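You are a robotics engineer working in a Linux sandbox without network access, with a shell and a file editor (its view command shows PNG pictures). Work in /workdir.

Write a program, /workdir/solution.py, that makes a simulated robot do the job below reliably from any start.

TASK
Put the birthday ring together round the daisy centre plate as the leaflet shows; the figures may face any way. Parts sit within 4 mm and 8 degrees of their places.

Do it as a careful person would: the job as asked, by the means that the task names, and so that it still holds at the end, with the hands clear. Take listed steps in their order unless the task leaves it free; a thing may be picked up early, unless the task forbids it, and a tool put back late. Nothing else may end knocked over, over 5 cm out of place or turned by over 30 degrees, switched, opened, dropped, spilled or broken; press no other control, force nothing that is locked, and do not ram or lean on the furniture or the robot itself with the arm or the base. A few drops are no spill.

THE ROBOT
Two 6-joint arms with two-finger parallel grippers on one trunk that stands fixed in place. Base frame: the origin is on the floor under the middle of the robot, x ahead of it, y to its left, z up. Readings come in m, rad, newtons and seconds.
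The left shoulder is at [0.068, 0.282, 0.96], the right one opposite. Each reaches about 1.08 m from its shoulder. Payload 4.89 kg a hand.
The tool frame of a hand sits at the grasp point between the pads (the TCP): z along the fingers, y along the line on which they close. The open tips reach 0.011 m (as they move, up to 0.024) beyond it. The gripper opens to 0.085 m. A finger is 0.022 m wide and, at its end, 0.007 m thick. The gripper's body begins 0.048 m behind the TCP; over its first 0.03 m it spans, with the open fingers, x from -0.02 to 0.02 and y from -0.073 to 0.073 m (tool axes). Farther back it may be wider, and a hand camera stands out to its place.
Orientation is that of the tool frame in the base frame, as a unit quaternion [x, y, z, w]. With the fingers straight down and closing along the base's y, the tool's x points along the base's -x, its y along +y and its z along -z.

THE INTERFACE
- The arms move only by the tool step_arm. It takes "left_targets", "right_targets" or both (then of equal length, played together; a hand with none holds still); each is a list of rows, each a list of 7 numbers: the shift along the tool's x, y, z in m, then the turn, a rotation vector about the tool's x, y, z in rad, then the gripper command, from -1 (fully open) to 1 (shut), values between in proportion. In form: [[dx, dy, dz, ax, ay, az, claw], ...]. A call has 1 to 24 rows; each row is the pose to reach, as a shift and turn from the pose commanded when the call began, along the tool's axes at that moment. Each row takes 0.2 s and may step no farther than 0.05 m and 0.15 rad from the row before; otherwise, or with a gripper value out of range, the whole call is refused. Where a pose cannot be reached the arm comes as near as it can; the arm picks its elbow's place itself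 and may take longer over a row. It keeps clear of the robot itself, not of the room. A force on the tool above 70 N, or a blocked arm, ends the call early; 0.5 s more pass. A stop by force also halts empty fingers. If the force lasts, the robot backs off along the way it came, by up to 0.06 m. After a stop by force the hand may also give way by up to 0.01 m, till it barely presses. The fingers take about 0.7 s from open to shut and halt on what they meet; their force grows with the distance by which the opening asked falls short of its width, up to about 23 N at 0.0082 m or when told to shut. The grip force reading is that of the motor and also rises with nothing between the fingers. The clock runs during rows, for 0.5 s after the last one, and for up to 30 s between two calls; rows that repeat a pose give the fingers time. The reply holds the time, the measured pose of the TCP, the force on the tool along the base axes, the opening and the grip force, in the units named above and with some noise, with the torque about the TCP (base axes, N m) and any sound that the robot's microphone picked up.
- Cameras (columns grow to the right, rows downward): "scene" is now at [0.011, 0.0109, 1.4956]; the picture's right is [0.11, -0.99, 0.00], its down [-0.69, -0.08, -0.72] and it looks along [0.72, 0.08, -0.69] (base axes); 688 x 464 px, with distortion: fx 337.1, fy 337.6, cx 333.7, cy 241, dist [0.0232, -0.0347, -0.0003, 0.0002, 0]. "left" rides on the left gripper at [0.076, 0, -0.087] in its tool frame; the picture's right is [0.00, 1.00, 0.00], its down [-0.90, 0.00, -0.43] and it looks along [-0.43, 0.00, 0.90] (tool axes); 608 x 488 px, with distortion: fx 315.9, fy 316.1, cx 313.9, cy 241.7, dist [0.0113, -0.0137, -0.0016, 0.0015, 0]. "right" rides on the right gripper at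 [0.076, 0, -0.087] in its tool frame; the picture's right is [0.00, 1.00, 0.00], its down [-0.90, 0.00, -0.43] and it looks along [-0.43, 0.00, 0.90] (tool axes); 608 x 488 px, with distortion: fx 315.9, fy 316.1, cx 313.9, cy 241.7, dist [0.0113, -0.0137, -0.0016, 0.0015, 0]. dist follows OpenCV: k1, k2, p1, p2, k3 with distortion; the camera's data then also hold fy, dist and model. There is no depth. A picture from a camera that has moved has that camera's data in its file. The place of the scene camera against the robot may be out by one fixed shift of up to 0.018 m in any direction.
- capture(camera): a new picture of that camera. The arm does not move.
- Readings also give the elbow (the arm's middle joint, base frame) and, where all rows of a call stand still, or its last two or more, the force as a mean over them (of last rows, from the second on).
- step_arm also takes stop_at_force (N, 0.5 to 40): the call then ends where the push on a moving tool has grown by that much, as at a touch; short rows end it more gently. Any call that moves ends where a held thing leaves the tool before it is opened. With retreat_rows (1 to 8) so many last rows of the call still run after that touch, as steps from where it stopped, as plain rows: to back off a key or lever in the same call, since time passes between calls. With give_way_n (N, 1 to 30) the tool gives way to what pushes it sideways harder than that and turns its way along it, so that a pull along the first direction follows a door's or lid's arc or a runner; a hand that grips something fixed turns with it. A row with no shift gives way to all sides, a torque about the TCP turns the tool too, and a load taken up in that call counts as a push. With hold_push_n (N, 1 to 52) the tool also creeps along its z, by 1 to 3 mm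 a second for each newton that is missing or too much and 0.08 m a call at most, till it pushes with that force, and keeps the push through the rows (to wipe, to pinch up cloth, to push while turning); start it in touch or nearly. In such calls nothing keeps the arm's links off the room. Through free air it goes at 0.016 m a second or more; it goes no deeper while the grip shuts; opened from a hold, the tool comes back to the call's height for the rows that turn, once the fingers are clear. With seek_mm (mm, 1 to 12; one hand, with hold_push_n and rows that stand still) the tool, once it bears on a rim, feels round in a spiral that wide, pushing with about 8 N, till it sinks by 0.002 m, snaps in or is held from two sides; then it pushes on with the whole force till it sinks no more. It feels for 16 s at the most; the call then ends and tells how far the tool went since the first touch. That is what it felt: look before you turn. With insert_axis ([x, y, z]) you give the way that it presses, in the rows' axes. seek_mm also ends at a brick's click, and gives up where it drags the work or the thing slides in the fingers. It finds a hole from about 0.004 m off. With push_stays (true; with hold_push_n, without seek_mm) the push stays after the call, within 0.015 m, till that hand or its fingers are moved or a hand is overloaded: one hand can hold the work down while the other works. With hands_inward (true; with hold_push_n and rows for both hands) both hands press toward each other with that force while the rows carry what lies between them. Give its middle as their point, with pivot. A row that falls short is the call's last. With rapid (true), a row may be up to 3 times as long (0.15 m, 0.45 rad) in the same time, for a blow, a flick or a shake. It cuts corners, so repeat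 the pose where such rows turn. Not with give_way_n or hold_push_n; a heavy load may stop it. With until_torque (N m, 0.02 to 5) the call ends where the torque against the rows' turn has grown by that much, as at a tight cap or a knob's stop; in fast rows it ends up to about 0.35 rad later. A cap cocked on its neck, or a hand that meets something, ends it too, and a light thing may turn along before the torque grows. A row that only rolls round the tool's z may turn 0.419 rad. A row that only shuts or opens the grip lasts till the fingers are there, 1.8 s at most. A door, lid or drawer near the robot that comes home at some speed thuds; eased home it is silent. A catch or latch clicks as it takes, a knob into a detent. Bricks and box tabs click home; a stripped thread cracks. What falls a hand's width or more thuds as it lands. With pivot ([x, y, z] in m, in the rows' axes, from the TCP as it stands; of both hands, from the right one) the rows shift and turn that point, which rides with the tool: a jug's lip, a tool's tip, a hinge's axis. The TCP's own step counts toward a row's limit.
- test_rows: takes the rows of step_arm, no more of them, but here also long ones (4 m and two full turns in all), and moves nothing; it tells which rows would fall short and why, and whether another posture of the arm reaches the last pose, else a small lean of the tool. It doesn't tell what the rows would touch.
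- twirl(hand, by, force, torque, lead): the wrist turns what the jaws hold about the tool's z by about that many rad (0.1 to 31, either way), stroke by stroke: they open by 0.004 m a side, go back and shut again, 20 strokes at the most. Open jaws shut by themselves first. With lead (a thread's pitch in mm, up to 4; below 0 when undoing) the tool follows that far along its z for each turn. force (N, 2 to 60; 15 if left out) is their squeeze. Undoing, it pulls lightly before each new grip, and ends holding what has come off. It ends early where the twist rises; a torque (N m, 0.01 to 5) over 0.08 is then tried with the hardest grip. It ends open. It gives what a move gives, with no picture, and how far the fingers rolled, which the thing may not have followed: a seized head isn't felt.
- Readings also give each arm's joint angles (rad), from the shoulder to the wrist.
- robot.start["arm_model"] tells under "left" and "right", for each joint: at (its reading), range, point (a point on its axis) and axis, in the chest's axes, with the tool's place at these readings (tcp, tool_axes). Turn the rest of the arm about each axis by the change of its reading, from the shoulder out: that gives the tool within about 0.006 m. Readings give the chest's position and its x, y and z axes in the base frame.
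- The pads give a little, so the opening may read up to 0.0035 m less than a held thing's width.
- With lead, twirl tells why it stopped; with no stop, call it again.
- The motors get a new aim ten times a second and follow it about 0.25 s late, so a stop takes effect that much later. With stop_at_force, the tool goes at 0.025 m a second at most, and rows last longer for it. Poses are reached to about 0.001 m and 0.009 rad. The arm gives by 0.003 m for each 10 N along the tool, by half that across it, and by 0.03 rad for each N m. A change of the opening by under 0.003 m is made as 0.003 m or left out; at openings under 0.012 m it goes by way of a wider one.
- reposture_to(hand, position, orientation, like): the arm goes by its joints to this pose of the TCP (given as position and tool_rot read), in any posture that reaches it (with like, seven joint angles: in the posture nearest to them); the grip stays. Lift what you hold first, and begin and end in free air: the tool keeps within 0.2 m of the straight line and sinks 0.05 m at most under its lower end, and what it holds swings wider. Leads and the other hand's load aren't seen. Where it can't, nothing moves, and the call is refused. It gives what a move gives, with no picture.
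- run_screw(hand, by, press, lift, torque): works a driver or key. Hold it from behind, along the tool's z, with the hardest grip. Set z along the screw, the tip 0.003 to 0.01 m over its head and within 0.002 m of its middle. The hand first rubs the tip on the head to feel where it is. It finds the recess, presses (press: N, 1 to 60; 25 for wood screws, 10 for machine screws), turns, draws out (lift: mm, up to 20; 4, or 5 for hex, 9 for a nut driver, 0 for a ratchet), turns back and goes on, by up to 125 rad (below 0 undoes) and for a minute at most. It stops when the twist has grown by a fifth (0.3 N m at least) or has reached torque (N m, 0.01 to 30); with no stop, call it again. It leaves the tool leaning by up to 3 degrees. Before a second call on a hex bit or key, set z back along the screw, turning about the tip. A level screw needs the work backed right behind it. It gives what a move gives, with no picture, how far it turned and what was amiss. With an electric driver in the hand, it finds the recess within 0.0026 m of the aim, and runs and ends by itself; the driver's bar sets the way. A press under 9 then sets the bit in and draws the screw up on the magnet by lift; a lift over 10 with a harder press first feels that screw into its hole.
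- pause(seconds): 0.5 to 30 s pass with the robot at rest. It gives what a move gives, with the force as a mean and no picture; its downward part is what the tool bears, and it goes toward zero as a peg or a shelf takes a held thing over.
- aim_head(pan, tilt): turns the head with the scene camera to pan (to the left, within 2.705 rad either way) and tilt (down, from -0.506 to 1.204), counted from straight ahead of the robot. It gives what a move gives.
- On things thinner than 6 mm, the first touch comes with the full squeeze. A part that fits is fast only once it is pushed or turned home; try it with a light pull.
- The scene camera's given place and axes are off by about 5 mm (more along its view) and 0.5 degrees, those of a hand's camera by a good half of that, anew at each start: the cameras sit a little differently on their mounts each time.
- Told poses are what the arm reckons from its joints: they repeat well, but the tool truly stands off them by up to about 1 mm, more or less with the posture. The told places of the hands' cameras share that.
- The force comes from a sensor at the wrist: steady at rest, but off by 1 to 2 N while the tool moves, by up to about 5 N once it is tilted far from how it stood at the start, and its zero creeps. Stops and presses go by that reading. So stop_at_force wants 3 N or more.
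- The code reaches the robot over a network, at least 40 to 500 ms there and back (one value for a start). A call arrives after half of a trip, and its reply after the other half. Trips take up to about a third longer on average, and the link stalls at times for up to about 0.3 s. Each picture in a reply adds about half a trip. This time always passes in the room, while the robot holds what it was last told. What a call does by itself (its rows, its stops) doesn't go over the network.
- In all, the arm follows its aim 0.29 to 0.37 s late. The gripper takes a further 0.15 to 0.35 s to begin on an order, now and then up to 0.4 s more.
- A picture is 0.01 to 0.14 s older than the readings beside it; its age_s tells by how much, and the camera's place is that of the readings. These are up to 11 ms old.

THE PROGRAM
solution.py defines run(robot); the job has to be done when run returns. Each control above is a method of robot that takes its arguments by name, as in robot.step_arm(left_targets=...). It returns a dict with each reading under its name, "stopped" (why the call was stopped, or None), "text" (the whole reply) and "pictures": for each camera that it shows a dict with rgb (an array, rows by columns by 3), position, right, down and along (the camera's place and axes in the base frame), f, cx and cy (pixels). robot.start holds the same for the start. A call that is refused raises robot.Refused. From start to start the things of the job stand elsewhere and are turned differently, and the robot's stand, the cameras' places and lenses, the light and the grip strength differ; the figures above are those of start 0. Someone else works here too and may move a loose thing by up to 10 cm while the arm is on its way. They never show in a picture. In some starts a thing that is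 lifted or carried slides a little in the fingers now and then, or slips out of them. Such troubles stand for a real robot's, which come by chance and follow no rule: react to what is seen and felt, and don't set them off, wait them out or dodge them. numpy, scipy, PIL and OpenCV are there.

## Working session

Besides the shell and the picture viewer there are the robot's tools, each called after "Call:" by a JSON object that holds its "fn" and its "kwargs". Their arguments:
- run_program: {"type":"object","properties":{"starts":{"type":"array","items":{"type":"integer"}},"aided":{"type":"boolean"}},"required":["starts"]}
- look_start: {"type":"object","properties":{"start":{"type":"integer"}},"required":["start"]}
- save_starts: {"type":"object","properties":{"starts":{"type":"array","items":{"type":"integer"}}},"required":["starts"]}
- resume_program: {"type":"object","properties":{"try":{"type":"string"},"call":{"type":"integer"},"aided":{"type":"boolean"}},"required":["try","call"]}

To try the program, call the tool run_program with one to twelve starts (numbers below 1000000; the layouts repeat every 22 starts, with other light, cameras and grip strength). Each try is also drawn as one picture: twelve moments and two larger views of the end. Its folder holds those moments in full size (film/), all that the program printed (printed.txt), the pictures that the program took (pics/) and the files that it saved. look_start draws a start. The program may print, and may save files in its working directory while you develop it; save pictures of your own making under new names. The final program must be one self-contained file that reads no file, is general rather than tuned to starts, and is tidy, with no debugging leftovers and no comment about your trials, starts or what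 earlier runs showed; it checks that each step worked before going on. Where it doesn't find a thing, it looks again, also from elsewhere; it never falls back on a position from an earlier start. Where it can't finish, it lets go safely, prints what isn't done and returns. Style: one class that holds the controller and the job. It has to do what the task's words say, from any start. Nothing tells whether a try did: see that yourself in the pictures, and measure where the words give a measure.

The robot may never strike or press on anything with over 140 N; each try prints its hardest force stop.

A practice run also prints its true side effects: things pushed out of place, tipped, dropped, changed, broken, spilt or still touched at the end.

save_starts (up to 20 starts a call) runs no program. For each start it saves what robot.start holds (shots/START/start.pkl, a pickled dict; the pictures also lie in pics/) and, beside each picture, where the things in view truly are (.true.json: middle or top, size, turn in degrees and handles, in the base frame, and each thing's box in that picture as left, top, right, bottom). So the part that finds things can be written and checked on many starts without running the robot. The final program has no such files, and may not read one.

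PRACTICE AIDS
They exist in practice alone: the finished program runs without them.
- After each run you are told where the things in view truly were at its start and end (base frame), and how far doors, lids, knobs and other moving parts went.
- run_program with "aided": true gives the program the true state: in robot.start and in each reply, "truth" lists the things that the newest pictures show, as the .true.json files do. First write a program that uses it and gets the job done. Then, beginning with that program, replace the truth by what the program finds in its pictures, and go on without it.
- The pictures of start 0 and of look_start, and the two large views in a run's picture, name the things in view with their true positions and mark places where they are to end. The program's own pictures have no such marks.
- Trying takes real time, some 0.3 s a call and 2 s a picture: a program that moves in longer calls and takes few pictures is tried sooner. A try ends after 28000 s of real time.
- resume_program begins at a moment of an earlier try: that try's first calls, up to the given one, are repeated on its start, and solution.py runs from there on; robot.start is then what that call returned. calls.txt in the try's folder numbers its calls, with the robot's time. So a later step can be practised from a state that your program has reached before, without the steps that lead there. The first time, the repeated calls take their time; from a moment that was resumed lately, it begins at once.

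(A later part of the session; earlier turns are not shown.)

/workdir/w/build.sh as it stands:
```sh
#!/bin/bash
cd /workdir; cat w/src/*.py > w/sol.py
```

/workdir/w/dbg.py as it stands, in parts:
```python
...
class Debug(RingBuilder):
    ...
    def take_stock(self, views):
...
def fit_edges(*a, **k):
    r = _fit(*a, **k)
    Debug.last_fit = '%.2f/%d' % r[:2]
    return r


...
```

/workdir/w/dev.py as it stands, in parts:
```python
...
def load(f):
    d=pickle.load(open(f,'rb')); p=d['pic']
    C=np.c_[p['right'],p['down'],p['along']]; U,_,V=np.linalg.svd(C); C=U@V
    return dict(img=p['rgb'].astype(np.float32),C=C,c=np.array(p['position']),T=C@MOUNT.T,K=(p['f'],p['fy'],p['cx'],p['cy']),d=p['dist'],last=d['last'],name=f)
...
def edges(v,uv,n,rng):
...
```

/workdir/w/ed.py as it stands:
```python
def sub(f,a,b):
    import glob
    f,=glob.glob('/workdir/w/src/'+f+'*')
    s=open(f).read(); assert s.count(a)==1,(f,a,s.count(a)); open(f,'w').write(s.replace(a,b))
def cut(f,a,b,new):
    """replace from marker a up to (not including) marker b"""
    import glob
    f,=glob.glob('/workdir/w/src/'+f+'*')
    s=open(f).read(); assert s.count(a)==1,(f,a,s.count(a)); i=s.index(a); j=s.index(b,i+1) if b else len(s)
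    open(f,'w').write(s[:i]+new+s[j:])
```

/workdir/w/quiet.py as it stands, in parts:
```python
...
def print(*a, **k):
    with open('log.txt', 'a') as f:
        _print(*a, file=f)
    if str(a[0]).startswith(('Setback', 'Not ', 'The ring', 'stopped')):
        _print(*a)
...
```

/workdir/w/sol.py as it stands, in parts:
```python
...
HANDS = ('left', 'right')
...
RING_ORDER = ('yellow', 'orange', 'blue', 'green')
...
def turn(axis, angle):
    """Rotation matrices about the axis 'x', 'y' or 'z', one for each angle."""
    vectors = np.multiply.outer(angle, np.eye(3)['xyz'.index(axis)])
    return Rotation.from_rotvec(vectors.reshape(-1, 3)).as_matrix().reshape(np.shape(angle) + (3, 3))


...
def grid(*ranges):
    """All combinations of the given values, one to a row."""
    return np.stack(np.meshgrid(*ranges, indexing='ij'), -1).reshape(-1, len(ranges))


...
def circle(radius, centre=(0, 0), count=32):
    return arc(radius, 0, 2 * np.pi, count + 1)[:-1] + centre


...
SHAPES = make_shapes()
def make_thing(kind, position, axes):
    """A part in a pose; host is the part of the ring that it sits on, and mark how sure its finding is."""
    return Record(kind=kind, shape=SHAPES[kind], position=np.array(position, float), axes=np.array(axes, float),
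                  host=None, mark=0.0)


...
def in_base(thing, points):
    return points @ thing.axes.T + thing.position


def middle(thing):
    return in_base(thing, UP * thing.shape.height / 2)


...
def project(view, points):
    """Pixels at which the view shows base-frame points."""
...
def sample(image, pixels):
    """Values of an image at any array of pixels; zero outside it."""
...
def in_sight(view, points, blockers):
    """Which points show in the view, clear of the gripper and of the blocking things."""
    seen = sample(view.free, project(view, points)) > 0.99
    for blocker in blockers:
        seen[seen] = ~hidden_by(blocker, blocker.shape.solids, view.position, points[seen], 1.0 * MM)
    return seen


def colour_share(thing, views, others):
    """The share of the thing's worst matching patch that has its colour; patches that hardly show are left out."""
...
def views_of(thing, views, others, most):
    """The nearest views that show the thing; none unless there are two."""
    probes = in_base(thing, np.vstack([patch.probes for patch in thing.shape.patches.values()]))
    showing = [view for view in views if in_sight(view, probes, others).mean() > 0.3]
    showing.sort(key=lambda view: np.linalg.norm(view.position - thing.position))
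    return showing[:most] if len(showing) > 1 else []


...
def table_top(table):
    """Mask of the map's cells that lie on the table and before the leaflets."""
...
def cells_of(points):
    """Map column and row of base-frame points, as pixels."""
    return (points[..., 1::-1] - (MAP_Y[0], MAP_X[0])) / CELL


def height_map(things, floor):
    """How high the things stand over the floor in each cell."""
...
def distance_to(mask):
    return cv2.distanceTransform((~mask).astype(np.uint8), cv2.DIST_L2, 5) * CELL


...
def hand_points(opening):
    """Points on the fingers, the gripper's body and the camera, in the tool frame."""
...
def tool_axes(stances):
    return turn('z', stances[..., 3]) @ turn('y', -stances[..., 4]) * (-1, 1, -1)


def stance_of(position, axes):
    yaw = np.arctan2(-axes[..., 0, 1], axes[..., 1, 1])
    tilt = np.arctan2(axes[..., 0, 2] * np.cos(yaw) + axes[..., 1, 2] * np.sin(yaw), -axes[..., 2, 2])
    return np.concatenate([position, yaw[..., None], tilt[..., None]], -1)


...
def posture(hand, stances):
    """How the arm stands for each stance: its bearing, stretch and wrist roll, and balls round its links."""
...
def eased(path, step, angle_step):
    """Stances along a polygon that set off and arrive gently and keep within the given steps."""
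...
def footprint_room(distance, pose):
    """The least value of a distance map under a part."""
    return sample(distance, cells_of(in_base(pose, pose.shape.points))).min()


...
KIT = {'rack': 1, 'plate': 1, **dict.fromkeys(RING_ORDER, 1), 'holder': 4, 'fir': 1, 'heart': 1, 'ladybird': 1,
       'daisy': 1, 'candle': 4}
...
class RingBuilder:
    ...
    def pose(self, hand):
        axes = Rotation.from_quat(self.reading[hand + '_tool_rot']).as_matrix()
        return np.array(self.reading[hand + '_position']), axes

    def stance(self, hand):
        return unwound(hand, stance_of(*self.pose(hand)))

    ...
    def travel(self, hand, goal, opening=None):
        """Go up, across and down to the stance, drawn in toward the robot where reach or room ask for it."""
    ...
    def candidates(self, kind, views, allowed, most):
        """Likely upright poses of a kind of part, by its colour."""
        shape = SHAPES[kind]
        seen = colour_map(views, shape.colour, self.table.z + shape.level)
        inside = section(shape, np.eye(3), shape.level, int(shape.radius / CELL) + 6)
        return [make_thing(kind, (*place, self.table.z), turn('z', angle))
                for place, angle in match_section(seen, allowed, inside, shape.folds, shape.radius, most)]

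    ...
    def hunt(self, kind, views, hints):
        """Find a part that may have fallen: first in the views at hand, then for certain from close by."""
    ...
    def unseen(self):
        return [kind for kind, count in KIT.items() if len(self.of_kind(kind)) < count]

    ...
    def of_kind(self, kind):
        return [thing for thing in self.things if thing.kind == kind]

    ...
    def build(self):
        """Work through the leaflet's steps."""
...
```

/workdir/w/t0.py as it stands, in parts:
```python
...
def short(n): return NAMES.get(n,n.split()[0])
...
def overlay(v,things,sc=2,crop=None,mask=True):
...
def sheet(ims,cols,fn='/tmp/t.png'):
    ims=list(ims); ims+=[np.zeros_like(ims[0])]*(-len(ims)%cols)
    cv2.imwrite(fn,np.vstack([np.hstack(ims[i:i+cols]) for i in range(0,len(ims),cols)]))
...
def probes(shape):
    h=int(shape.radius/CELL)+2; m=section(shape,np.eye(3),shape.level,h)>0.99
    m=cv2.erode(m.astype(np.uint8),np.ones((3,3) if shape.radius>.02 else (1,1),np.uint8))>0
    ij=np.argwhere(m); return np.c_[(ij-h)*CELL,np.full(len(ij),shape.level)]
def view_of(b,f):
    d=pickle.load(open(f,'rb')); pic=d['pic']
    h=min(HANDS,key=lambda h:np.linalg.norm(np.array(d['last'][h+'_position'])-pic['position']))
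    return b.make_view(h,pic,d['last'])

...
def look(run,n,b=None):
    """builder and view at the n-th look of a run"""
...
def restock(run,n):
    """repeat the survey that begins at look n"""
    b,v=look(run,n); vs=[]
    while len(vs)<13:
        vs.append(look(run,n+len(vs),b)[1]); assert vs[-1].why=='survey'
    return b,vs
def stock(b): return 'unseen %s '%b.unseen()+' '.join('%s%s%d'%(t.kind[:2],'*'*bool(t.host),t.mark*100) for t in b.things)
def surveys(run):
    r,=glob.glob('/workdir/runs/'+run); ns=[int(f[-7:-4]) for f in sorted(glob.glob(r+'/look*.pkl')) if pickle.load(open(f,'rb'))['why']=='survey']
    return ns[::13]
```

```bash
cd /workdir; cp w/plain_v1.py solution.py; for d in runs/028_*; do echo "== $d"; grep -E "stock|close|False" $d/log.txt | sed 's/stock z//; s/unseen \[\]//; s/err.*//' | cut -c1-135 | head -9; done; grep -B13 "fir does not" runs/028_start157/log.txt | cut -c1-140
```

```text
== runs/028_start109
  50.9  0.7408  ra90 pl89 ye89 or93 bl95 gr91 ho87 ho86 ho81 ho81 fi75 he90 la79 da75 ca93 ca91 ca90 ca84
 633.1  0.7408  ra93 pl91 ye*88 or*90 bl*87 gr*81 ho*79 ho*90 ho*91 ho*90 fi*70 he*85 la*75 da*72 ca*69 ca*70 ca*85 ca*84
== runs/028_start110
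  55.1  0.7402  ra93 pl92 ye92 or95 bl94 gr93 ho87 ho86 ho81 ho71 fi77 he84 la78 da75 ca93 ca89 ca81 ca81
 670.4  0.7402  ra91 pl94 ye*92 or*90 bl*89 gr*85 ho*87 ho*92 ho*94 ho*93 fi*74 he*81 la*80 da*76 ca*86 ca*84 ca*87 ca*86
== runs/028_start117
  51.9  0.7406  ra91 pl88 ye91 or92 bl92 gr91 ho86 ho85 ho85 ho84 fi83 he84 la81 da75 ca91 ca88 ca85 ca85
 610.1  0.7406  ra94 pl91 ye*85 or*85 bl*93 gr*85 ho*90 ho*80 ho*89 ho*95 fi*75 he*82 la*69 da*69 ca*83 ca*76 ca*84 ca*83
== runs/028_start118
 116.4   #17 close daisy 4 0.69 -> 0.62 [ 773.  -283.5  766.1] [111.3   0.2  -0. ] 
 141.2   #21 close daisy 4 0.59 -> 0.34 [ 952.6 -497.7  742.7] [-86.2  94.3  90. ] 
 167.6   #25 close daisy 4 0.33 -> 0.00 [ 789.7 -165.7  750. ] [ 6.3 95.6 90. ] 
 167.6  0.7394  ra83 pl91 ye93 or97 bl95 gr93 ho87 ho87 ho86 ho85 fi79 he86 la83 ca93 ca92 ca90 ca85 da62
 344.5  0.7394  ra79 pl92 ye*86 or96 bl94 gr*86 ho89 ho88 ho85 ho78 fi77 he88 la83 da70 ca89 ca85 ca79 ca78
 900.6  0.7394  ra82 pl94 ye*92 or*89 bl*86 gr*87 ho*88 ho*83 ho*93 ho*92 fi*73 he*85 la*77 da*72 ca*76 ca*91 ca*89 ca*92
== runs/028_start132
  50.8  0.7414  ra94 pl90 ye92 or96 bl95 gr93 ho89 ho86 ho85 ho81 fi73 he85 la75 da77 ca96 ca88 ca86 ca83
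 368.7   #49 confirm heart False 0.22/101 moved [0. 0. 0.] 
 370.3   #50 confirm heart False 0.22/103 moved [0. 0. 0.] 
 447.4   #67 close heart 4 0.81 -> 0.78 [765.4   4.7 747.2] [39.8 99.2 90. ] 
 447.4  0.7414  ra92 pl91 ye*88 or*91 bl*86 gr*81 ho*80 ho*86 ho*89 ho*86 fi77 la73 da*76 ca92 ca91 ca88 ca84 he77
 565.5   #86 close heart 4 0.80 -> 0.74 [666.4  19.5 748.8] [26.5 97.8 90. ] 
 565.5  0.7414  ra93 pl93 ye*90 or*91 bl*88 gr*83 ho*80 ho*89 ho*86 ho*88 fi71 la72 da*75 ca92 ca91 ca90 ca85 he74
 856.4  0.7414  ra89 pl91 ye*90 or*92 bl*82 gr*84 ho*85 ho*86 ho*92 ho*92 fi*67 he*82 la*78 da*79 ca*81 ca*82 ca*92 ca*79
== runs/028_start142
  58.7  0.7400  ra85 pl89 ye94 or97 bl95 gr94 ho87 ho87 ho86 ho85 fi77 he91 la82 da84 ca91 ca90 ca90 ca88
 256.8   #33 confirm holder False 0.01/91 moved [0. 0. 0.] 
 259.0   #34 confirm holder False 0.07/92 moved [0. 0. 0.] 
 315.4  0.7400  ra85 pl94 ye*95 or*89 bl*89 gr*85 ho*79 ho87 ho85 ho83 fi79 he89 la79 da82 ca91 ca88 ca86 ca84
 780.0  0.7400  ra86 pl92 ye*88 or*93 bl*83 gr*83 ho*79 ho*91 ho*90 ho*94 fi*73 he*81 la*78 da*76 ca*84 ca*84 ca*92 ca*83
== runs/028_start157
  54.0  0.7401  ra94 pl90 ye92 or97 bl95 gr93 ho88 ho87 ho82 ho82 fi78 he92 la81 da85 ca90 ca88 ca88 ca82
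 518.7  0.7401  ra87 pl91 ye*89 or*88 bl*88 gr*86 ho*85 ho*88 ho*86 ho*90 fi82 he*86 la*75 da*73 ca87 ca85 ca82 ca80
 718.9  0.7401  ra91 pl91 ye*90 or*91 bl*86 gr*86 ho*87 ho*88 ho*93 ho*93 fi*73 he*86 la*72 da*79 ca*88 ca*82 ca*86 ca*81
== runs/028_start58
 111.2   #17 close holder 4 0.65 -> 0.61 [ 917.2 -582.1  745.9] [-20.2 166.  -25.8] 
 132.4   #21 close holder 4 0.64 -> 0.57 [ 917.1 -478.   744.8] [ 122.1    6.9 -129.6] 
 156.1   #25 close holder 4 0.58 -> 0.85 [ 661.6 -108.2  751.5] [113.1   1.4  70.7] 
 182.8   #29 close heart 4 0.81 -> 0.81 [650.8 -23.9 763.3] [-64.3   0.3  90. ] 
 215.2   #33 close ladybird 4 0.75 -> 0.71 [907.2  27.6 770.6] [-167.5    0.4  -90. ] 
 271.4   #37 close daisy 4 0.58 -> 0.16 [ 815.2 -555.5  755.7] [-143.8   73.5    0. ] 
 283.7   #39 close daisy 2 0.43 -> 0.61 [982.6 -49.1 766.4] [-126.9    0.5  -90. ] 
 306.9   #42 close daisy 3 0.39 -> 0.13 [713.1 359.  759.8] [-78.5  64.4  -0. ] 
 340.9   #43 close candle 1 0.58 -> 0.55 [1046.3  344.6  748.8] [-95.5  89.8  -0.9] 
 418.8   #50 confirm ladybird True 0.79/72 moved [1.1 0.  0. ] err [ 0.8  0.4 -0.4  0.2] tilt 0
 418.8 MOVE fir left to blue cost 0.2 [874.1  17.4] [837.9 115.5] [-23.3   8. ] [-15.   8.]
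 421.0   #51 confirm fir True 0.79/123 moved [ 0.2 -0.   0.2] err [ 0.2  0.3  1.6 -0. ] tilt 0
 425.8   feel 0.1 [0.3 0.1]  [ 0.2 -0.2  0.2]
 432.9   #52 load 0.6060606060606061 moved [0.  0.1 0. ] [-0.  -0.1  0. ] err [ 0.7 -0.1  1.2 -0. ] tilt 1 open 26.7
 432.9   #52 confirm blue True 0.97/125 moved [-0.   0.2  0. ] err [ 0.4 -0.5 -0.1 -0.5] tilt 0
 436.9   feel 15.2 [-0.2 -0.7] stop [ 0.2 -0.8 -0.4]
 441.8   #53 load 0.6060606060606061 moved [-0.  0. -0.] [-0.  -0.1 -0. ] err [ 0.1  0.6  1.2 -0. ] tilt 0 open 26.7
 441.8   #53 confirm blue True 0.97/122 moved [ 0.2 -0.3 -0.1] err [ 0.6  0.2 -0.2  0.4] tilt 0
 445.7   feel 15.2 [ 0.2 -0.3] stop [0.1 0.1 1.2]
 450.6   #54 load 0.5858585858585859 moved [ 0.   0.1 -0. ] [-0. -0.  0.] err [ 0.4  0.7  1.7 -0. ] tilt 0 open 26.7
 450.6   #54 confirm blue True 0.96/124 moved [ 0.2 -0.1  0. ] err [-0.2  0.2 -0.2  0.3] tilt 0
 454.6   feel 15.1 [-0.1 -0.5] stop [ 0.1 -0.2  0.3]
Setback: the fir does not go in
```

```bash
cd /workdir/w; cat > u0.py <<'E'
from t0 import *
import t0
MID={'holder': 12, 'candle': 35, 'fir': 31, 'heart': 24, 'daisy': 26.5, 'ladybird': 29.5}
def true_things(vs):
    out=[]
    for v in vs:
        for t in v.truth:
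            k=short(t['name'])
            if k not in SHAPES or k=='rack': continue
            c=np.array(t['centre']); y=np.radians(t['yaw'])
            if k in RING_ORDER: c[:2]+=0.0095*np.array([np.cos(y),np.sin(y)])
            c[2]=t['foot_top_z'][0]
            if not any(o.kind==k and np.linalg.norm(o.position-c)<.005 for o in out): out.append(make_thing(k,c,turn('z',y)))
    return out
def expose(gl,gr):
    def f(im,hand):
        g=gl if hand=='left' else gr
        return im if g==1 else np.clip(im.astype(np.float32)*g,0,255).round().astype(np.uint8)
    t0.FILTER=f
E
cat > u1.py <<'E'
from u0 import *
r='028_start58'
for n in surveys(r)[:1]+surveys(r)[2:3]:
    b,vs=restock(r,n); b.hunt=lambda *a:False; b.note_clutter=lambda v:0; b.take_stock(vs); print(stock(b)); tr=true_things(vs)
    ims=[]
    for t in tr:
        if t.kind in('plate','blue','green','fir'): continue
        o=[x for x in tr if x is not t]+b.of_kind('rack'); sh=views_of(t,vs,o,5)
        if not sh: continue
        share,count=fit_edges(t,sh,o,(0.001,0.001,0.001,0,0,0.05))
        if n==1 or share<.75: print('  ',t.kind,t.position[:2],'share %.2f/%d col %.2f'%(share,count,colour_share(t,sh,o)),''.join(v.hand[0] for v in sh),'cand',[i for i,c in enumerate(b.candidates(t.kind,vs,table_top(b.table),30)) if np.linalg.norm((c.position-t.position)[:2])<.007])
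        if n==1 and (t.kind in('daisy','heart','ladybird') or t.kind=='candle' and t.position[1]<-.22) or n>1 and t.kind=='yellow':
            rr=100 if t.kind=='yellow' else 40
            ims+=([overlay(v,[t],240/2/rr,(middle(t),rr),False) for v in sh]+[np.zeros((240,240,3),np.uint8)]*5)[:5]
    if n==1: all_=ims
sheet(all_+ims,5,'a.png')
E
python u1.py
```

```text
unseen ['holder', 'heart', 'ladybird', 'daisy', 'candle'] ra86 pl85 ye88 or94 bl94 gr91 ho83 ho83 ho81 fi83 ca88 ca85 ca84
   holder [0.95 0.16] share 0.85/480 col 0.65 lllll cand [0]
   candle [ 0.86 -0.08] share 0.89/373 col 0.64 rlrrr cand [7]
   heart [ 0.65 -0.02] share 0.82/497 col 0.42 rrrlr cand [0]
   yellow [0.69 0.34] share 0.89/791 col 0.97 llll cand [0]
   holder [ 0.63 -0.29] share 0.85/399 col 0.60 rrrr cand [5]
   candle [ 0.87 -0.14] share 0.90/371 col 0.70 rrrlr cand [0]
   daisy [ 0.98 -0.05] share 0.54/651 col 0.50 rlrrl cand [2]
   orange [0.97 0.34] share 0.96/973 col 0.93 lllll cand [0]
   holder [ 0.7  -0.01] share 0.84/424 col 0.60 rrrll cand [1]
   candle [ 0.87 -0.19] share 0.86/448 col 0.67 rrrrr cand [8]
   ladybird [0.91 0.03] share 0.73/546 col 0.47 rllrr cand [0]
   holder [ 0.66 -0.11] share 0.90/391 col 0.37 rrrrr cand []
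   candle [ 0.88 -0.24] share 0.70/456 col 0.58 rrrrr cand []
unseen ['candle'] ra90 pl91 ye*67 or*90 bl*83 gr*80 ho*68 ho*87 ho*89 ho*89 fi*63 he*82 la*67 da*75 ca*87 ca*89 ca*89
   holder [0.78 0.08] share 0.69/465 col 0.67 lrlll cand [1]
   ladybird [0.9 0.2] share 0.70/475 col 0.86 lllll cand [0]
```

View /workdir/w/a.png

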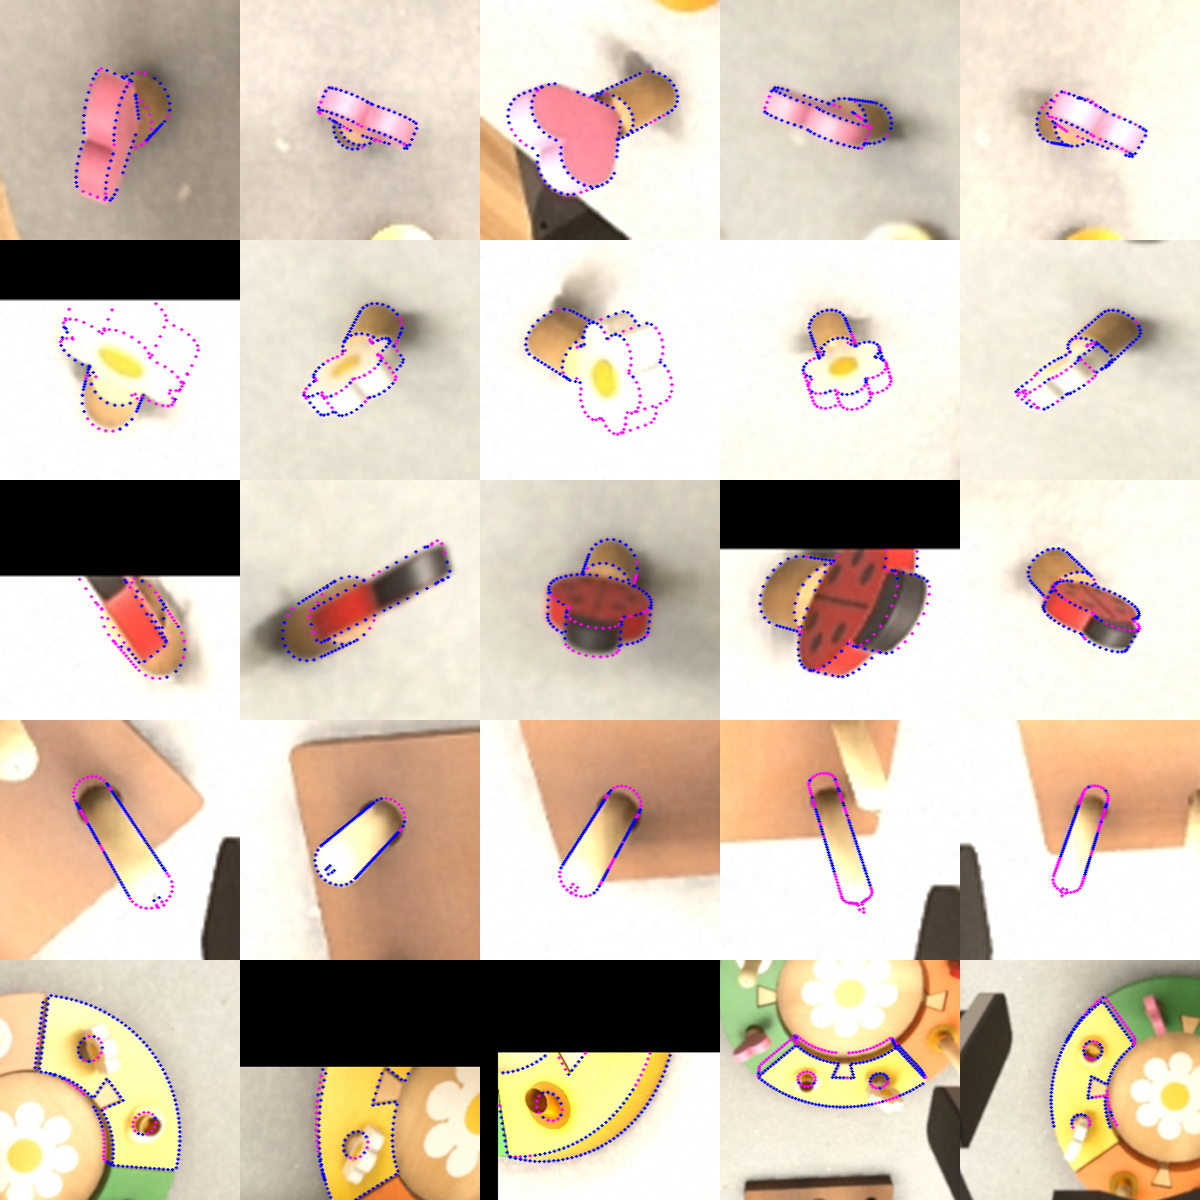

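```bash
cd /workdir; python - <<'E'
import pickle,glob,re
last=None
for f in sorted(glob.glob('runs/028_start132/look*.pkl'))[:52]:
    d=pickle.load(open(f,'rb'))
    for t in d['reading']['truth']:
        if t['name'].startswith('heart'):
            k=(t['centre'],t['tilt'],t['yaw'])
            if k!=last: print('prev',prev) if last else 0; print(f[-7:-4],d['why'],d['hand'],d['reading']['clock'],k)
            last=k; prev=(f[-7:-4],d['why'],d['reading']['clock'])
import collections
C=collections.Counter()
for f in glob.glob('runs/02[48]_*/log.txt')+glob.glob('runs/021_*/printed.txt'):
    for blk in open(f).read().split('MOVE ')[1:]:
        w=blk.split(); blk=blk.split('Setback')[0]
        if w[3]=='table': continue
        fs=[float(x) for x in re.findall(r'feel (-?[\d.]+)',blk)][1:]
        if fs: C[('piece' if w[3]=='plate' else w[0],len(fs),fs[-1]<9)]+=1
print(sorted(C.items()))
E
grep -E "MOVE|#4[3-9]" runs/028_start132/log.txt | sed -n 7,22p | cut -c1-130; echo; grep -A22 -m1 "does not go in" runs/024_start56/log.txt | grep -E "feel|MOVE|stock|close|TRUE" | cut -c1-150;  grep "MOVE holder" runs/024_start56/log.txt | cut -c1-100
```

```text
001 survey left 4.6 ([0.729, -0.014, 0.764], 0, 161.0)
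prev ('023', 'grasp', 146.8)
024 put left 156.4 ([0.765, 0.004, 0.747], 97, 130.0)
prev ('024', 'put', 156.4)
025 release left 163.1 ([0.766, 0.005, 0.747], 98, 130.0)
[(('candle', 1, True), 78), (('daisy', 1, True), 18), (('daisy', 2, True), 2), (('fir', 1, True), 19), (('fir', 2, True), 1), (('fir', 3, False), 1), (('heart', 1, True), 19), (('heart', 2, True), 1), (('holder', 1, True), 80), (('ladybird', 1, True), 20), (('piece', 1, True), 79), (('piece', 2, True), 1), (('piece', 3, False), 1)]
 249.5 MOVE holder left to yellow cost 0.1 [662.5 187.9] [854.1  45.9] [-14.5   0. ] [-15.   0.]
 277.0 MOVE holder left to blue cost 0.1 [ 624.  -162.6] [912.  216.1] [-42.6   0. ] [-0.  0.]
 305.2 MOVE holder right to green cost 0.8 [ 924.4 -274. ] [798.2 159.4] [-0.3 15. ] [15. 15.]
 315.0   #43 confirm holder True 0.83/96 moved [-0.3  0.7  0.1] err [ 0.1  0.7  0.6 -0. ] tilt 0
 327.0   #44 load 0.8095238095238095 moved [-0.2 -0.  -0.2] [ 0. -0. -0.] err [-0.7 -0.4  1.2 -0. ] tilt 1 open 14.8
 327.0   #44 confirm green True 0.87/191 moved [-2.2 -0.  -0.4] err [-0.3  0.3  0.5  0.1] tilt 0
 334.9   #45 confirm green True 0.92/188 moved [-0.1  0.  -0.4] err [-0.4  0.3  0.1  0.2] tilt 0
 334.9   #45 confirm holder True 0.82/87 moved [-0.1  0.1  0. ] err [-0.3  0.7  0.5 -0. ] tilt 0
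 334.9 MOVE daisy right to yellow cost 2.2 [ 883.2 -117.1] [922.5  50.4] [-19.7  22. ] [30. 22.]
 340.3   #46 confirm daisy True 0.87/111 moved [-1.1  0.4 -0. ] err [-1.   0.3  1.4  0.6] tilt 0
 351.7   #47 load 1.0 moved [0.  0.1 0.4] [ 0. -0.  0.] err [-1.  -0.5  0.9  0.2] tilt 0 open 8.2
 351.7   #47 confirm yellow True 0.81/137 moved [-2.7 -0.1 -0.4] err [-1.6 -0.2  1.1 -0.9] tilt 0
 359.5   #48 confirm yellow True 0.91/125 moved [-0.   0.1 -0.3] err [-1.6 -0.1  0.8 -0.9] tilt 0
 359.5   #48 confirm daisy True 0.93/87 moved [0.4 0.6 0. ] err [-0.4  0.6  0.6  0.3] tilt 0
 359.5 MOVE heart left to green cost 0.0 [729.3 -13.3] [800.5  90.7] [-18.6   0. ] [-15.   0.]
 368.7   #49 confirm heart False 0.22/101 moved [0. 0. 0.] err [-36.7 -18.3  18.6  31.4] tilt 98

 252.5   feel 21.5 [1.  0.1] stop [0.9 0.2 1.3]
 260.2   feel 21.0 [1.  0.1] stop [0.7 0.1 0.4]
 267.9   feel 20.4 [ 0.8 -0.7] stop [0.9 0.2 0. ]
 276.9   feel 0.9 [0.4 0.1]  [-1.   0.   4.5]
 334.6 stock z 0.7402 unseen [] ra87 pl92 ye*94 or91 bl95 gr*85 ho86 ho78 ho77 ho77 fi77 he82 la84 da86 ca80 ca79 ca71 ca66
 334.6 MOVE orange left to plate cost 0.5 [680.5 130.5] [940.2 187.5] [-60.2   8. ] [-51.5   8. ]
 354.3   feel 0.1 [0.8 0.1]  [ 0.7 -0.2  0.5]
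 368.8   feel 2.5 [-0.  -0.1] stop [ 0.3 -0.3  0.7]
 371.6 MOVE blue left to plate cost 0.5 [772.5 344. ] [814.4 201.2] [-90.1  -8. ] [38.2 -8. ]
 401.1 MOVE holder left to orange cost 0.8 [681.  -61.5] [957.3 156.3] [-31.  15.] [-15.  15.]
 432.0 MOVE holder left to yellow cost 0.3 [680.3  38.2] [894.5  44.9] [-13.8   8. ] [-15.   8.]
 459.4 MOVE holder left to blue cost 0.0 [623.3  35.9] [846.5 218. ] [-15.7   0. ] [0. 0.]
 487.6 MOVE holder right to green cost 0.2 [ 957.5 -294.3] [784.9 106.7] [0.2 8. ] [30.  8.]
```

```bash
cd /workdir/w; grep -B3 "#23 load" ../runs/028_start132/log.txt | cut -c1-120; cat > u2.py <<'E'
from u0 import *
# clearance between the orange piece and the holder in the logged move
h=make_thing('holder',(0.685,0.059,.74),np.eye(3)); p=make_thing('orange',(0.680,0.132,.74),turn('z',np.radians(-9+90-50.9)))
print('corner test %.1f mm'%(1000*footprint_room(distance_to(height_map([h],.74)>0),p)),'overlap cells',((height_map([h],.74)>0)&(height_map([p],.74)>0)).sum())
b,v=look('028_start132',23); _,v2=look('028_start132',24)
rows=[]
def glide(hand,path):
    r=eased(np.vstack([b.stance(hand),path]),0.01,0.05); rows.extend(r)
    b.reading[hand+'_position']=r[-1,:3]; b.reading[hand+'_tool_rot']=Rotation.from_matrix(tool_axes(r[-1])).as_quat()
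b.glide=glide; b.travel('left',stance_of(v2.tool_position,v2.tool_axes)); rows=np.array(rows)
pts=np.vstack([hand_points(.05),in_base(b.load,b.load.thing.shape.points)])@np.swapaxes(tool_axes(rows),1,2)+rows[:,None,:3]
c=np.array([.729,-.014,.764]); arm=posture('left',rows)
print('hand/load to heart %.0f mm'%(1000*np.linalg.norm(pts-c,axis=-1).min()),'arm %.0f mm'%(1000*(np.linalg.norm(arm.centres-c,axis=-1)-arm.radii).min()),'right hand',b.reading['right_position'])
E
python u2.py
```

```text
 132.8 MOVE orange left to table cost 6.0 [987.4 346.4] [664.  36.] [54.6 15. ] [-90.  15.]
 141.5   #22 confirm orange True 0.96/157 moved [-0.2  0.1  0. ] err [ 0.7  0.4  1.5 -0.3] tilt 0
 144.6   feel 0.5 [0.7 0.1]  [-0.6 -1.2  0. ]
 146.8   #23 load 0.6770833333333334 moved [-0.3 -0.2 -0.3] [0.  0.2 0. ] err [-0.4  0.2  2.3  0.7] tilt 0 open 50.7
corner test 9.6 mm overlap cells 39
hand/load to heart 24 mm arm 209 mm right hand [0.4203, -0.4001, 1.0183]
```

```bash
cd /workdir/w; python - <<'E'
from ed import *
sub('50',"""    return sample(distance, cells_of(in_base(pose, pose.shape.points))).min()
""","""    shape = pose.shape
    points = np.vstack([shape.points, shape.edges[:, :3], shape.patches[shape.colour].probes])
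    return sample(distance, cells_of(in_base(pose, points))).min()
""")
E
./build.sh; python u2.py | head -1
cat >> u0.py <<'E'
RUNS=['028_start%d'%s for s in (58,110,109,132,118,157,117,142)]
def gains(r,target):
    if not target: return 1,1
    import os; f='/tmp/lv_%s.pkl'%r
    if not os.path.exists(f):
        expose(1,1); b,vs=restock(r,1); lv={}
        for h in HANDS:
            cs=[]
            for v in vs:
                if v.hand==h:
                    px=project(v,grid(np.arange(.62,.98,.012),np.arange(-.34,.5,.012),[.74])); c=sample(v.rgb,px[sample(v.free,px)>.99]); cs.append(c[np.ptp(c,axis=1)<.3*c.max(1)])
            lv[h]=np.median(np.vstack(cs)[:,1])
        pickle.dump(lv,open(f,'wb'))
    lv=pickle.load(open(f,'rb')); return [1 if lv[h]>245 and target>245 else target/lv[h] for h in HANDS]
E
cat > u3.py <<'E'
"""surveys at a given table level, without close looks"""
from u0 import *
target=int(sys.argv[1])
for r in [RUNS[int(a)] for a in sys.argv[2:]]:
    g=gains(r,target); expose(*g); ss=[n for n in surveys(r) if n<158]
    for n in (ss[0],ss[-1]):
        b,vs=restock(r,n); hunted=[]; hunt=b.hunt; b.look_round=lambda t:[]
        def h(kind,views,hints):
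            hunted.append(kind[:2]); b.leads=lambda k,v,hi:hi; return hunt(kind,views,hints)
        b.hunt=h; b.take_stock(vs); tr=true_things(vs)
        bad=[t.kind+str(t.position) for t in b.things if (e:=err(t,tr)) is not None and np.linalg.norm(e[:2])>3 and sum(o.kind==t.kind for o in tr)==KIT[t.kind]]
        print('%3s %3d z%.1f'%(r[9:],n,b.table.z*1000-740),'UNSEEN %s'%b.unseen() if b.unseen() else '','hunt',*hunted,'|',' '.join('%s%d'%(t.kind[:2],t.mark*100) for t in b.things if t.mark<.72),'BAD %s'%bad if bad else '','cl',b.table.clutter.sum(),'%.2f %.2f'%(b.table.front,b.table.left),len(b.table.leaflets),flush=True)
E
cat > pu.sh <<'E'
#!/bin/bash
export OMP_NUM_THREADS=1 OPENBLAS_NUM_THREADS=1; /workdir/w/build.sh; cd /workdir/w
python $1 $2 0 1 2 3 > /tmp/o1 2>&1 & python $1 $2 4 5 6 7 > /tmp/o2 2>&1; wait; cat /tmp/o1 /tmp/o2
E
chmod +x pu.sh; time ./pu.sh u3.py 262
```

```text
corner test 0.0 mm overlap cells 39
 58   1 z1.1 UNSEEN ['plate', 'orange', 'daisy', 'candle'] hunt pl or ho he la da ca | ho66 he59 la68 BAD ['holder[ 0.92 -0.57  0.74]'] cl 0 0.60 0.50 2
 58 144 z0.3 UNSEEN ['yellow', 'orange', 'heart', 'daisy', 'candle'] hunt ye or ho he la da ca ca | pl70 ho71 ho70 fi64 ho69 la65  cl 7905 0.60 0.50 2
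110   1 z0.5  hunt pl ho da | or61 ca71 pl54 ho69 da61  cl 8137 0.60 0.50 2
110  73 z0.2 UNSEEN ['orange', 'heart', 'daisy', 'candle'] hunt pl or ho ho ho ho fi he la da ca ca ca ca | pl62 ho69 ca69 ca67  cl 9046 0.60 0.50 2
109   1 z1.0 UNSEEN ['plate'] hunt pl ho da ca | ho70 da56 ca67  cl 0 0.60 0.50 2
109  73 z0.8 UNSEEN ['orange', 'candle'] hunt or ho la ca | pl56 he56 da56 ca67 ho70 la66  cl 8837 0.60 0.50 2
132   1 z1.8 UNSEEN ['plate', 'orange'] hunt pl or da | ho71 da62  cl 0 0.60 0.50 1
132 114 z1.4 UNSEEN ['yellow', 'orange', 'heart', 'daisy', 'candle'] hunt pl ye or ho ho ho ho fi he la da ca ca | pl61 ho64 ho71 fi70 la70 ca67 BAD ['holder[ 0.92 -0.48  0.75]', 'holder[ 0.9  -0.53  0.76]'] cl 9059 0.60 0.50 2
118   1 z-0.1  hunt ho da | or66 he70 ca71 ho66 da59 BAD ['holder[ 0.85 -0.48  0.76]'] cl 7751 0.60 0.50 2
118  99 z-0.6 UNSEEN ['orange'] hunt or ho he la ca | da59 he59 la70 ca64  cl 8059 0.60 0.50 2
157   1 z1.3 UNSEEN ['orange'] hunt or ho he da | pl66 ca71 he59 da67  cl 0 0.60 0.50 2
157  85 z0.1  hunt | pl55 or71 da64  cl 9630 0.60 0.50 2
117   1 z1.0 UNSEEN ['plate', 'orange'] hunt pl or ho he da | ho71 he59 da57  cl 0 0.60 0.55 2
117  69 z0.6 UNSEEN ['plate', 'orange', 'heart'] hunt pl or ho ho ho ho fi he la da ca ca ca ca | ho66 ho63 la65 da62 ca65 ca59 ca56 ca54  cl 11730 0.60 0.55 2
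142   1 z0.8 UNSEEN ['orange', 'candle'] hunt pl or ho he ca | pl58 ho63 he58 BAD ['holder[ 0.91 -0.47  0.76]'] cl 0 0.60 0.60 2
142  85 z-0.0 UNSEEN ['plate', 'heart', 'candle'] hunt pl ho ho ho ho fi he la da ca ca ca | ye63 or54 ho65 ca55  cl 13368 0.60 0.60 2
real	6m30.214s
user	11m53.397s
sys	0m11.065s
```

```bash
cd /workdir/w; cat > u4.py <<'E'
from u0 import *
print({r[9:]:[int(x) for x in pickle.load(open('/tmp/lv_%s.pkl'%r,'rb')).values()] for r in RUNS})
ims=[]
for r,n in (('028_start109',1),('028_start117',69)):
    expose(*gains(r,262)); b,vs=restock(r,n)
    ims+=[cv2.resize(v.rgb[...,::-1].astype(np.uint8),None,fx=.55,fy=.55,interpolation=cv2.INTER_AREA) for v in [vs[i] for i in (0,1,2,4)]]
expose(1,1); b,vs=restock('028_start58',1); ims+=[cv2.resize(v.rgb[...,::-1].astype(np.uint8),None,fx=.55,fy=.55,interpolation=cv2.INTER_AREA) for v in vs[7:11]]
sheet(ims,4,'a.png')
E
python u4.py
```

```text
{'58': [198, 253], '110': [193, 200], '109': [200, 181], '132': [171, 195], '118': [168, 220], '157': [137, 178], '117': [197, 158], '142': [165, 170]}
```

View /workdir/w/a.png

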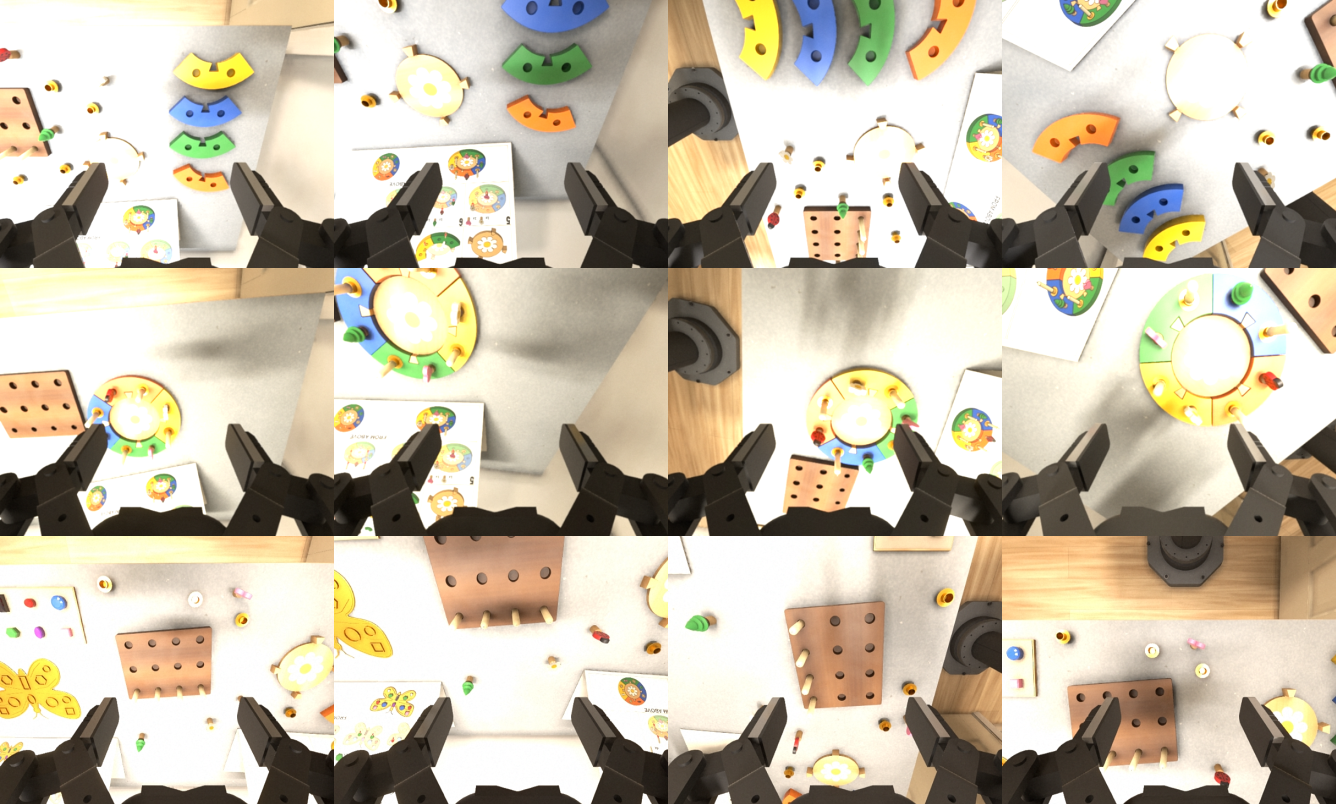

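```bash
cd /workdir/w; cat > u5.py <<'E'
from u0 import *
for r in ('028_start157','028_start142'):
  b,vs=restock(r,surveys(r)[-1])
  for k in ('yellow','orange','plate','rack'):
    t,=b.of_kind(k); p=t.shape.patches[t.shape.colour].probes.copy(); p[:,2]=t.shape.level; p=in_base(t,p); out=[]
    for v in vs[:7] if k!='rack' else vs[7:]:
        s=in_sight(v,p,[o for o in b.things if o is not t])
        ring=t.position+np.c_[circle(.15),np.zeros(32)]; px=project(v,ring); c=sample(v.rgb,px[sample(v.free,px)>.99]); c=c[np.ptp(c,axis=1)<.3*c.max(1)]
        if s.sum()>30 and len(c)>5: out.append(np.median(sample(v.rgb,project(v,p[s])),0)/np.median(c,0))
    print(r[9:],k,*out)
E
python u5.py
```

```text
157 yellow [1.44 1.32 0.77] [1.57 1.4  0.65] [1.68 1.49 0.57] [1.93 1.72 0.98]
157 orange [1.3  0.88 0.55] [1.26 0.81 0.46] [1.26 0.85 0.55]
157 plate [1.31 1.13 0.84] [1.34 1.12 0.85] [1.4  1.18 0.88] [1.41 1.18 0.87]
157 rack [0.81 0.62 0.49] [0.66 0.52 0.43] [0.75 0.57 0.45] [0.71 0.54 0.42] [0.83 0.64 0.51] [0.71 0.56 0.46]
142 yellow [1.37 1.22 0.52] [1.29 1.2  0.61] [1.22 1.12 0.61] [1.05 0.86 0.24] [1.31 1.06 0.3 ]
142 orange [1.46 0.82 0.51] [1.42 0.84 0.5 ] [1.42 0.76 0.32]
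142 plate [1.24 1.04 0.78] [1.35 1.12 0.85] [1.19 0.95 0.65] [1.51 1.22 0.86] [0.96 0.74 0.48]
142 rack [0.85 0.64 0.48] [0.72 0.54 0.43] [0.85 0.63 0.48] [0.77 0.56 0.44] [0.76 0.58 0.47] [0.85 0.65 0.53]
```

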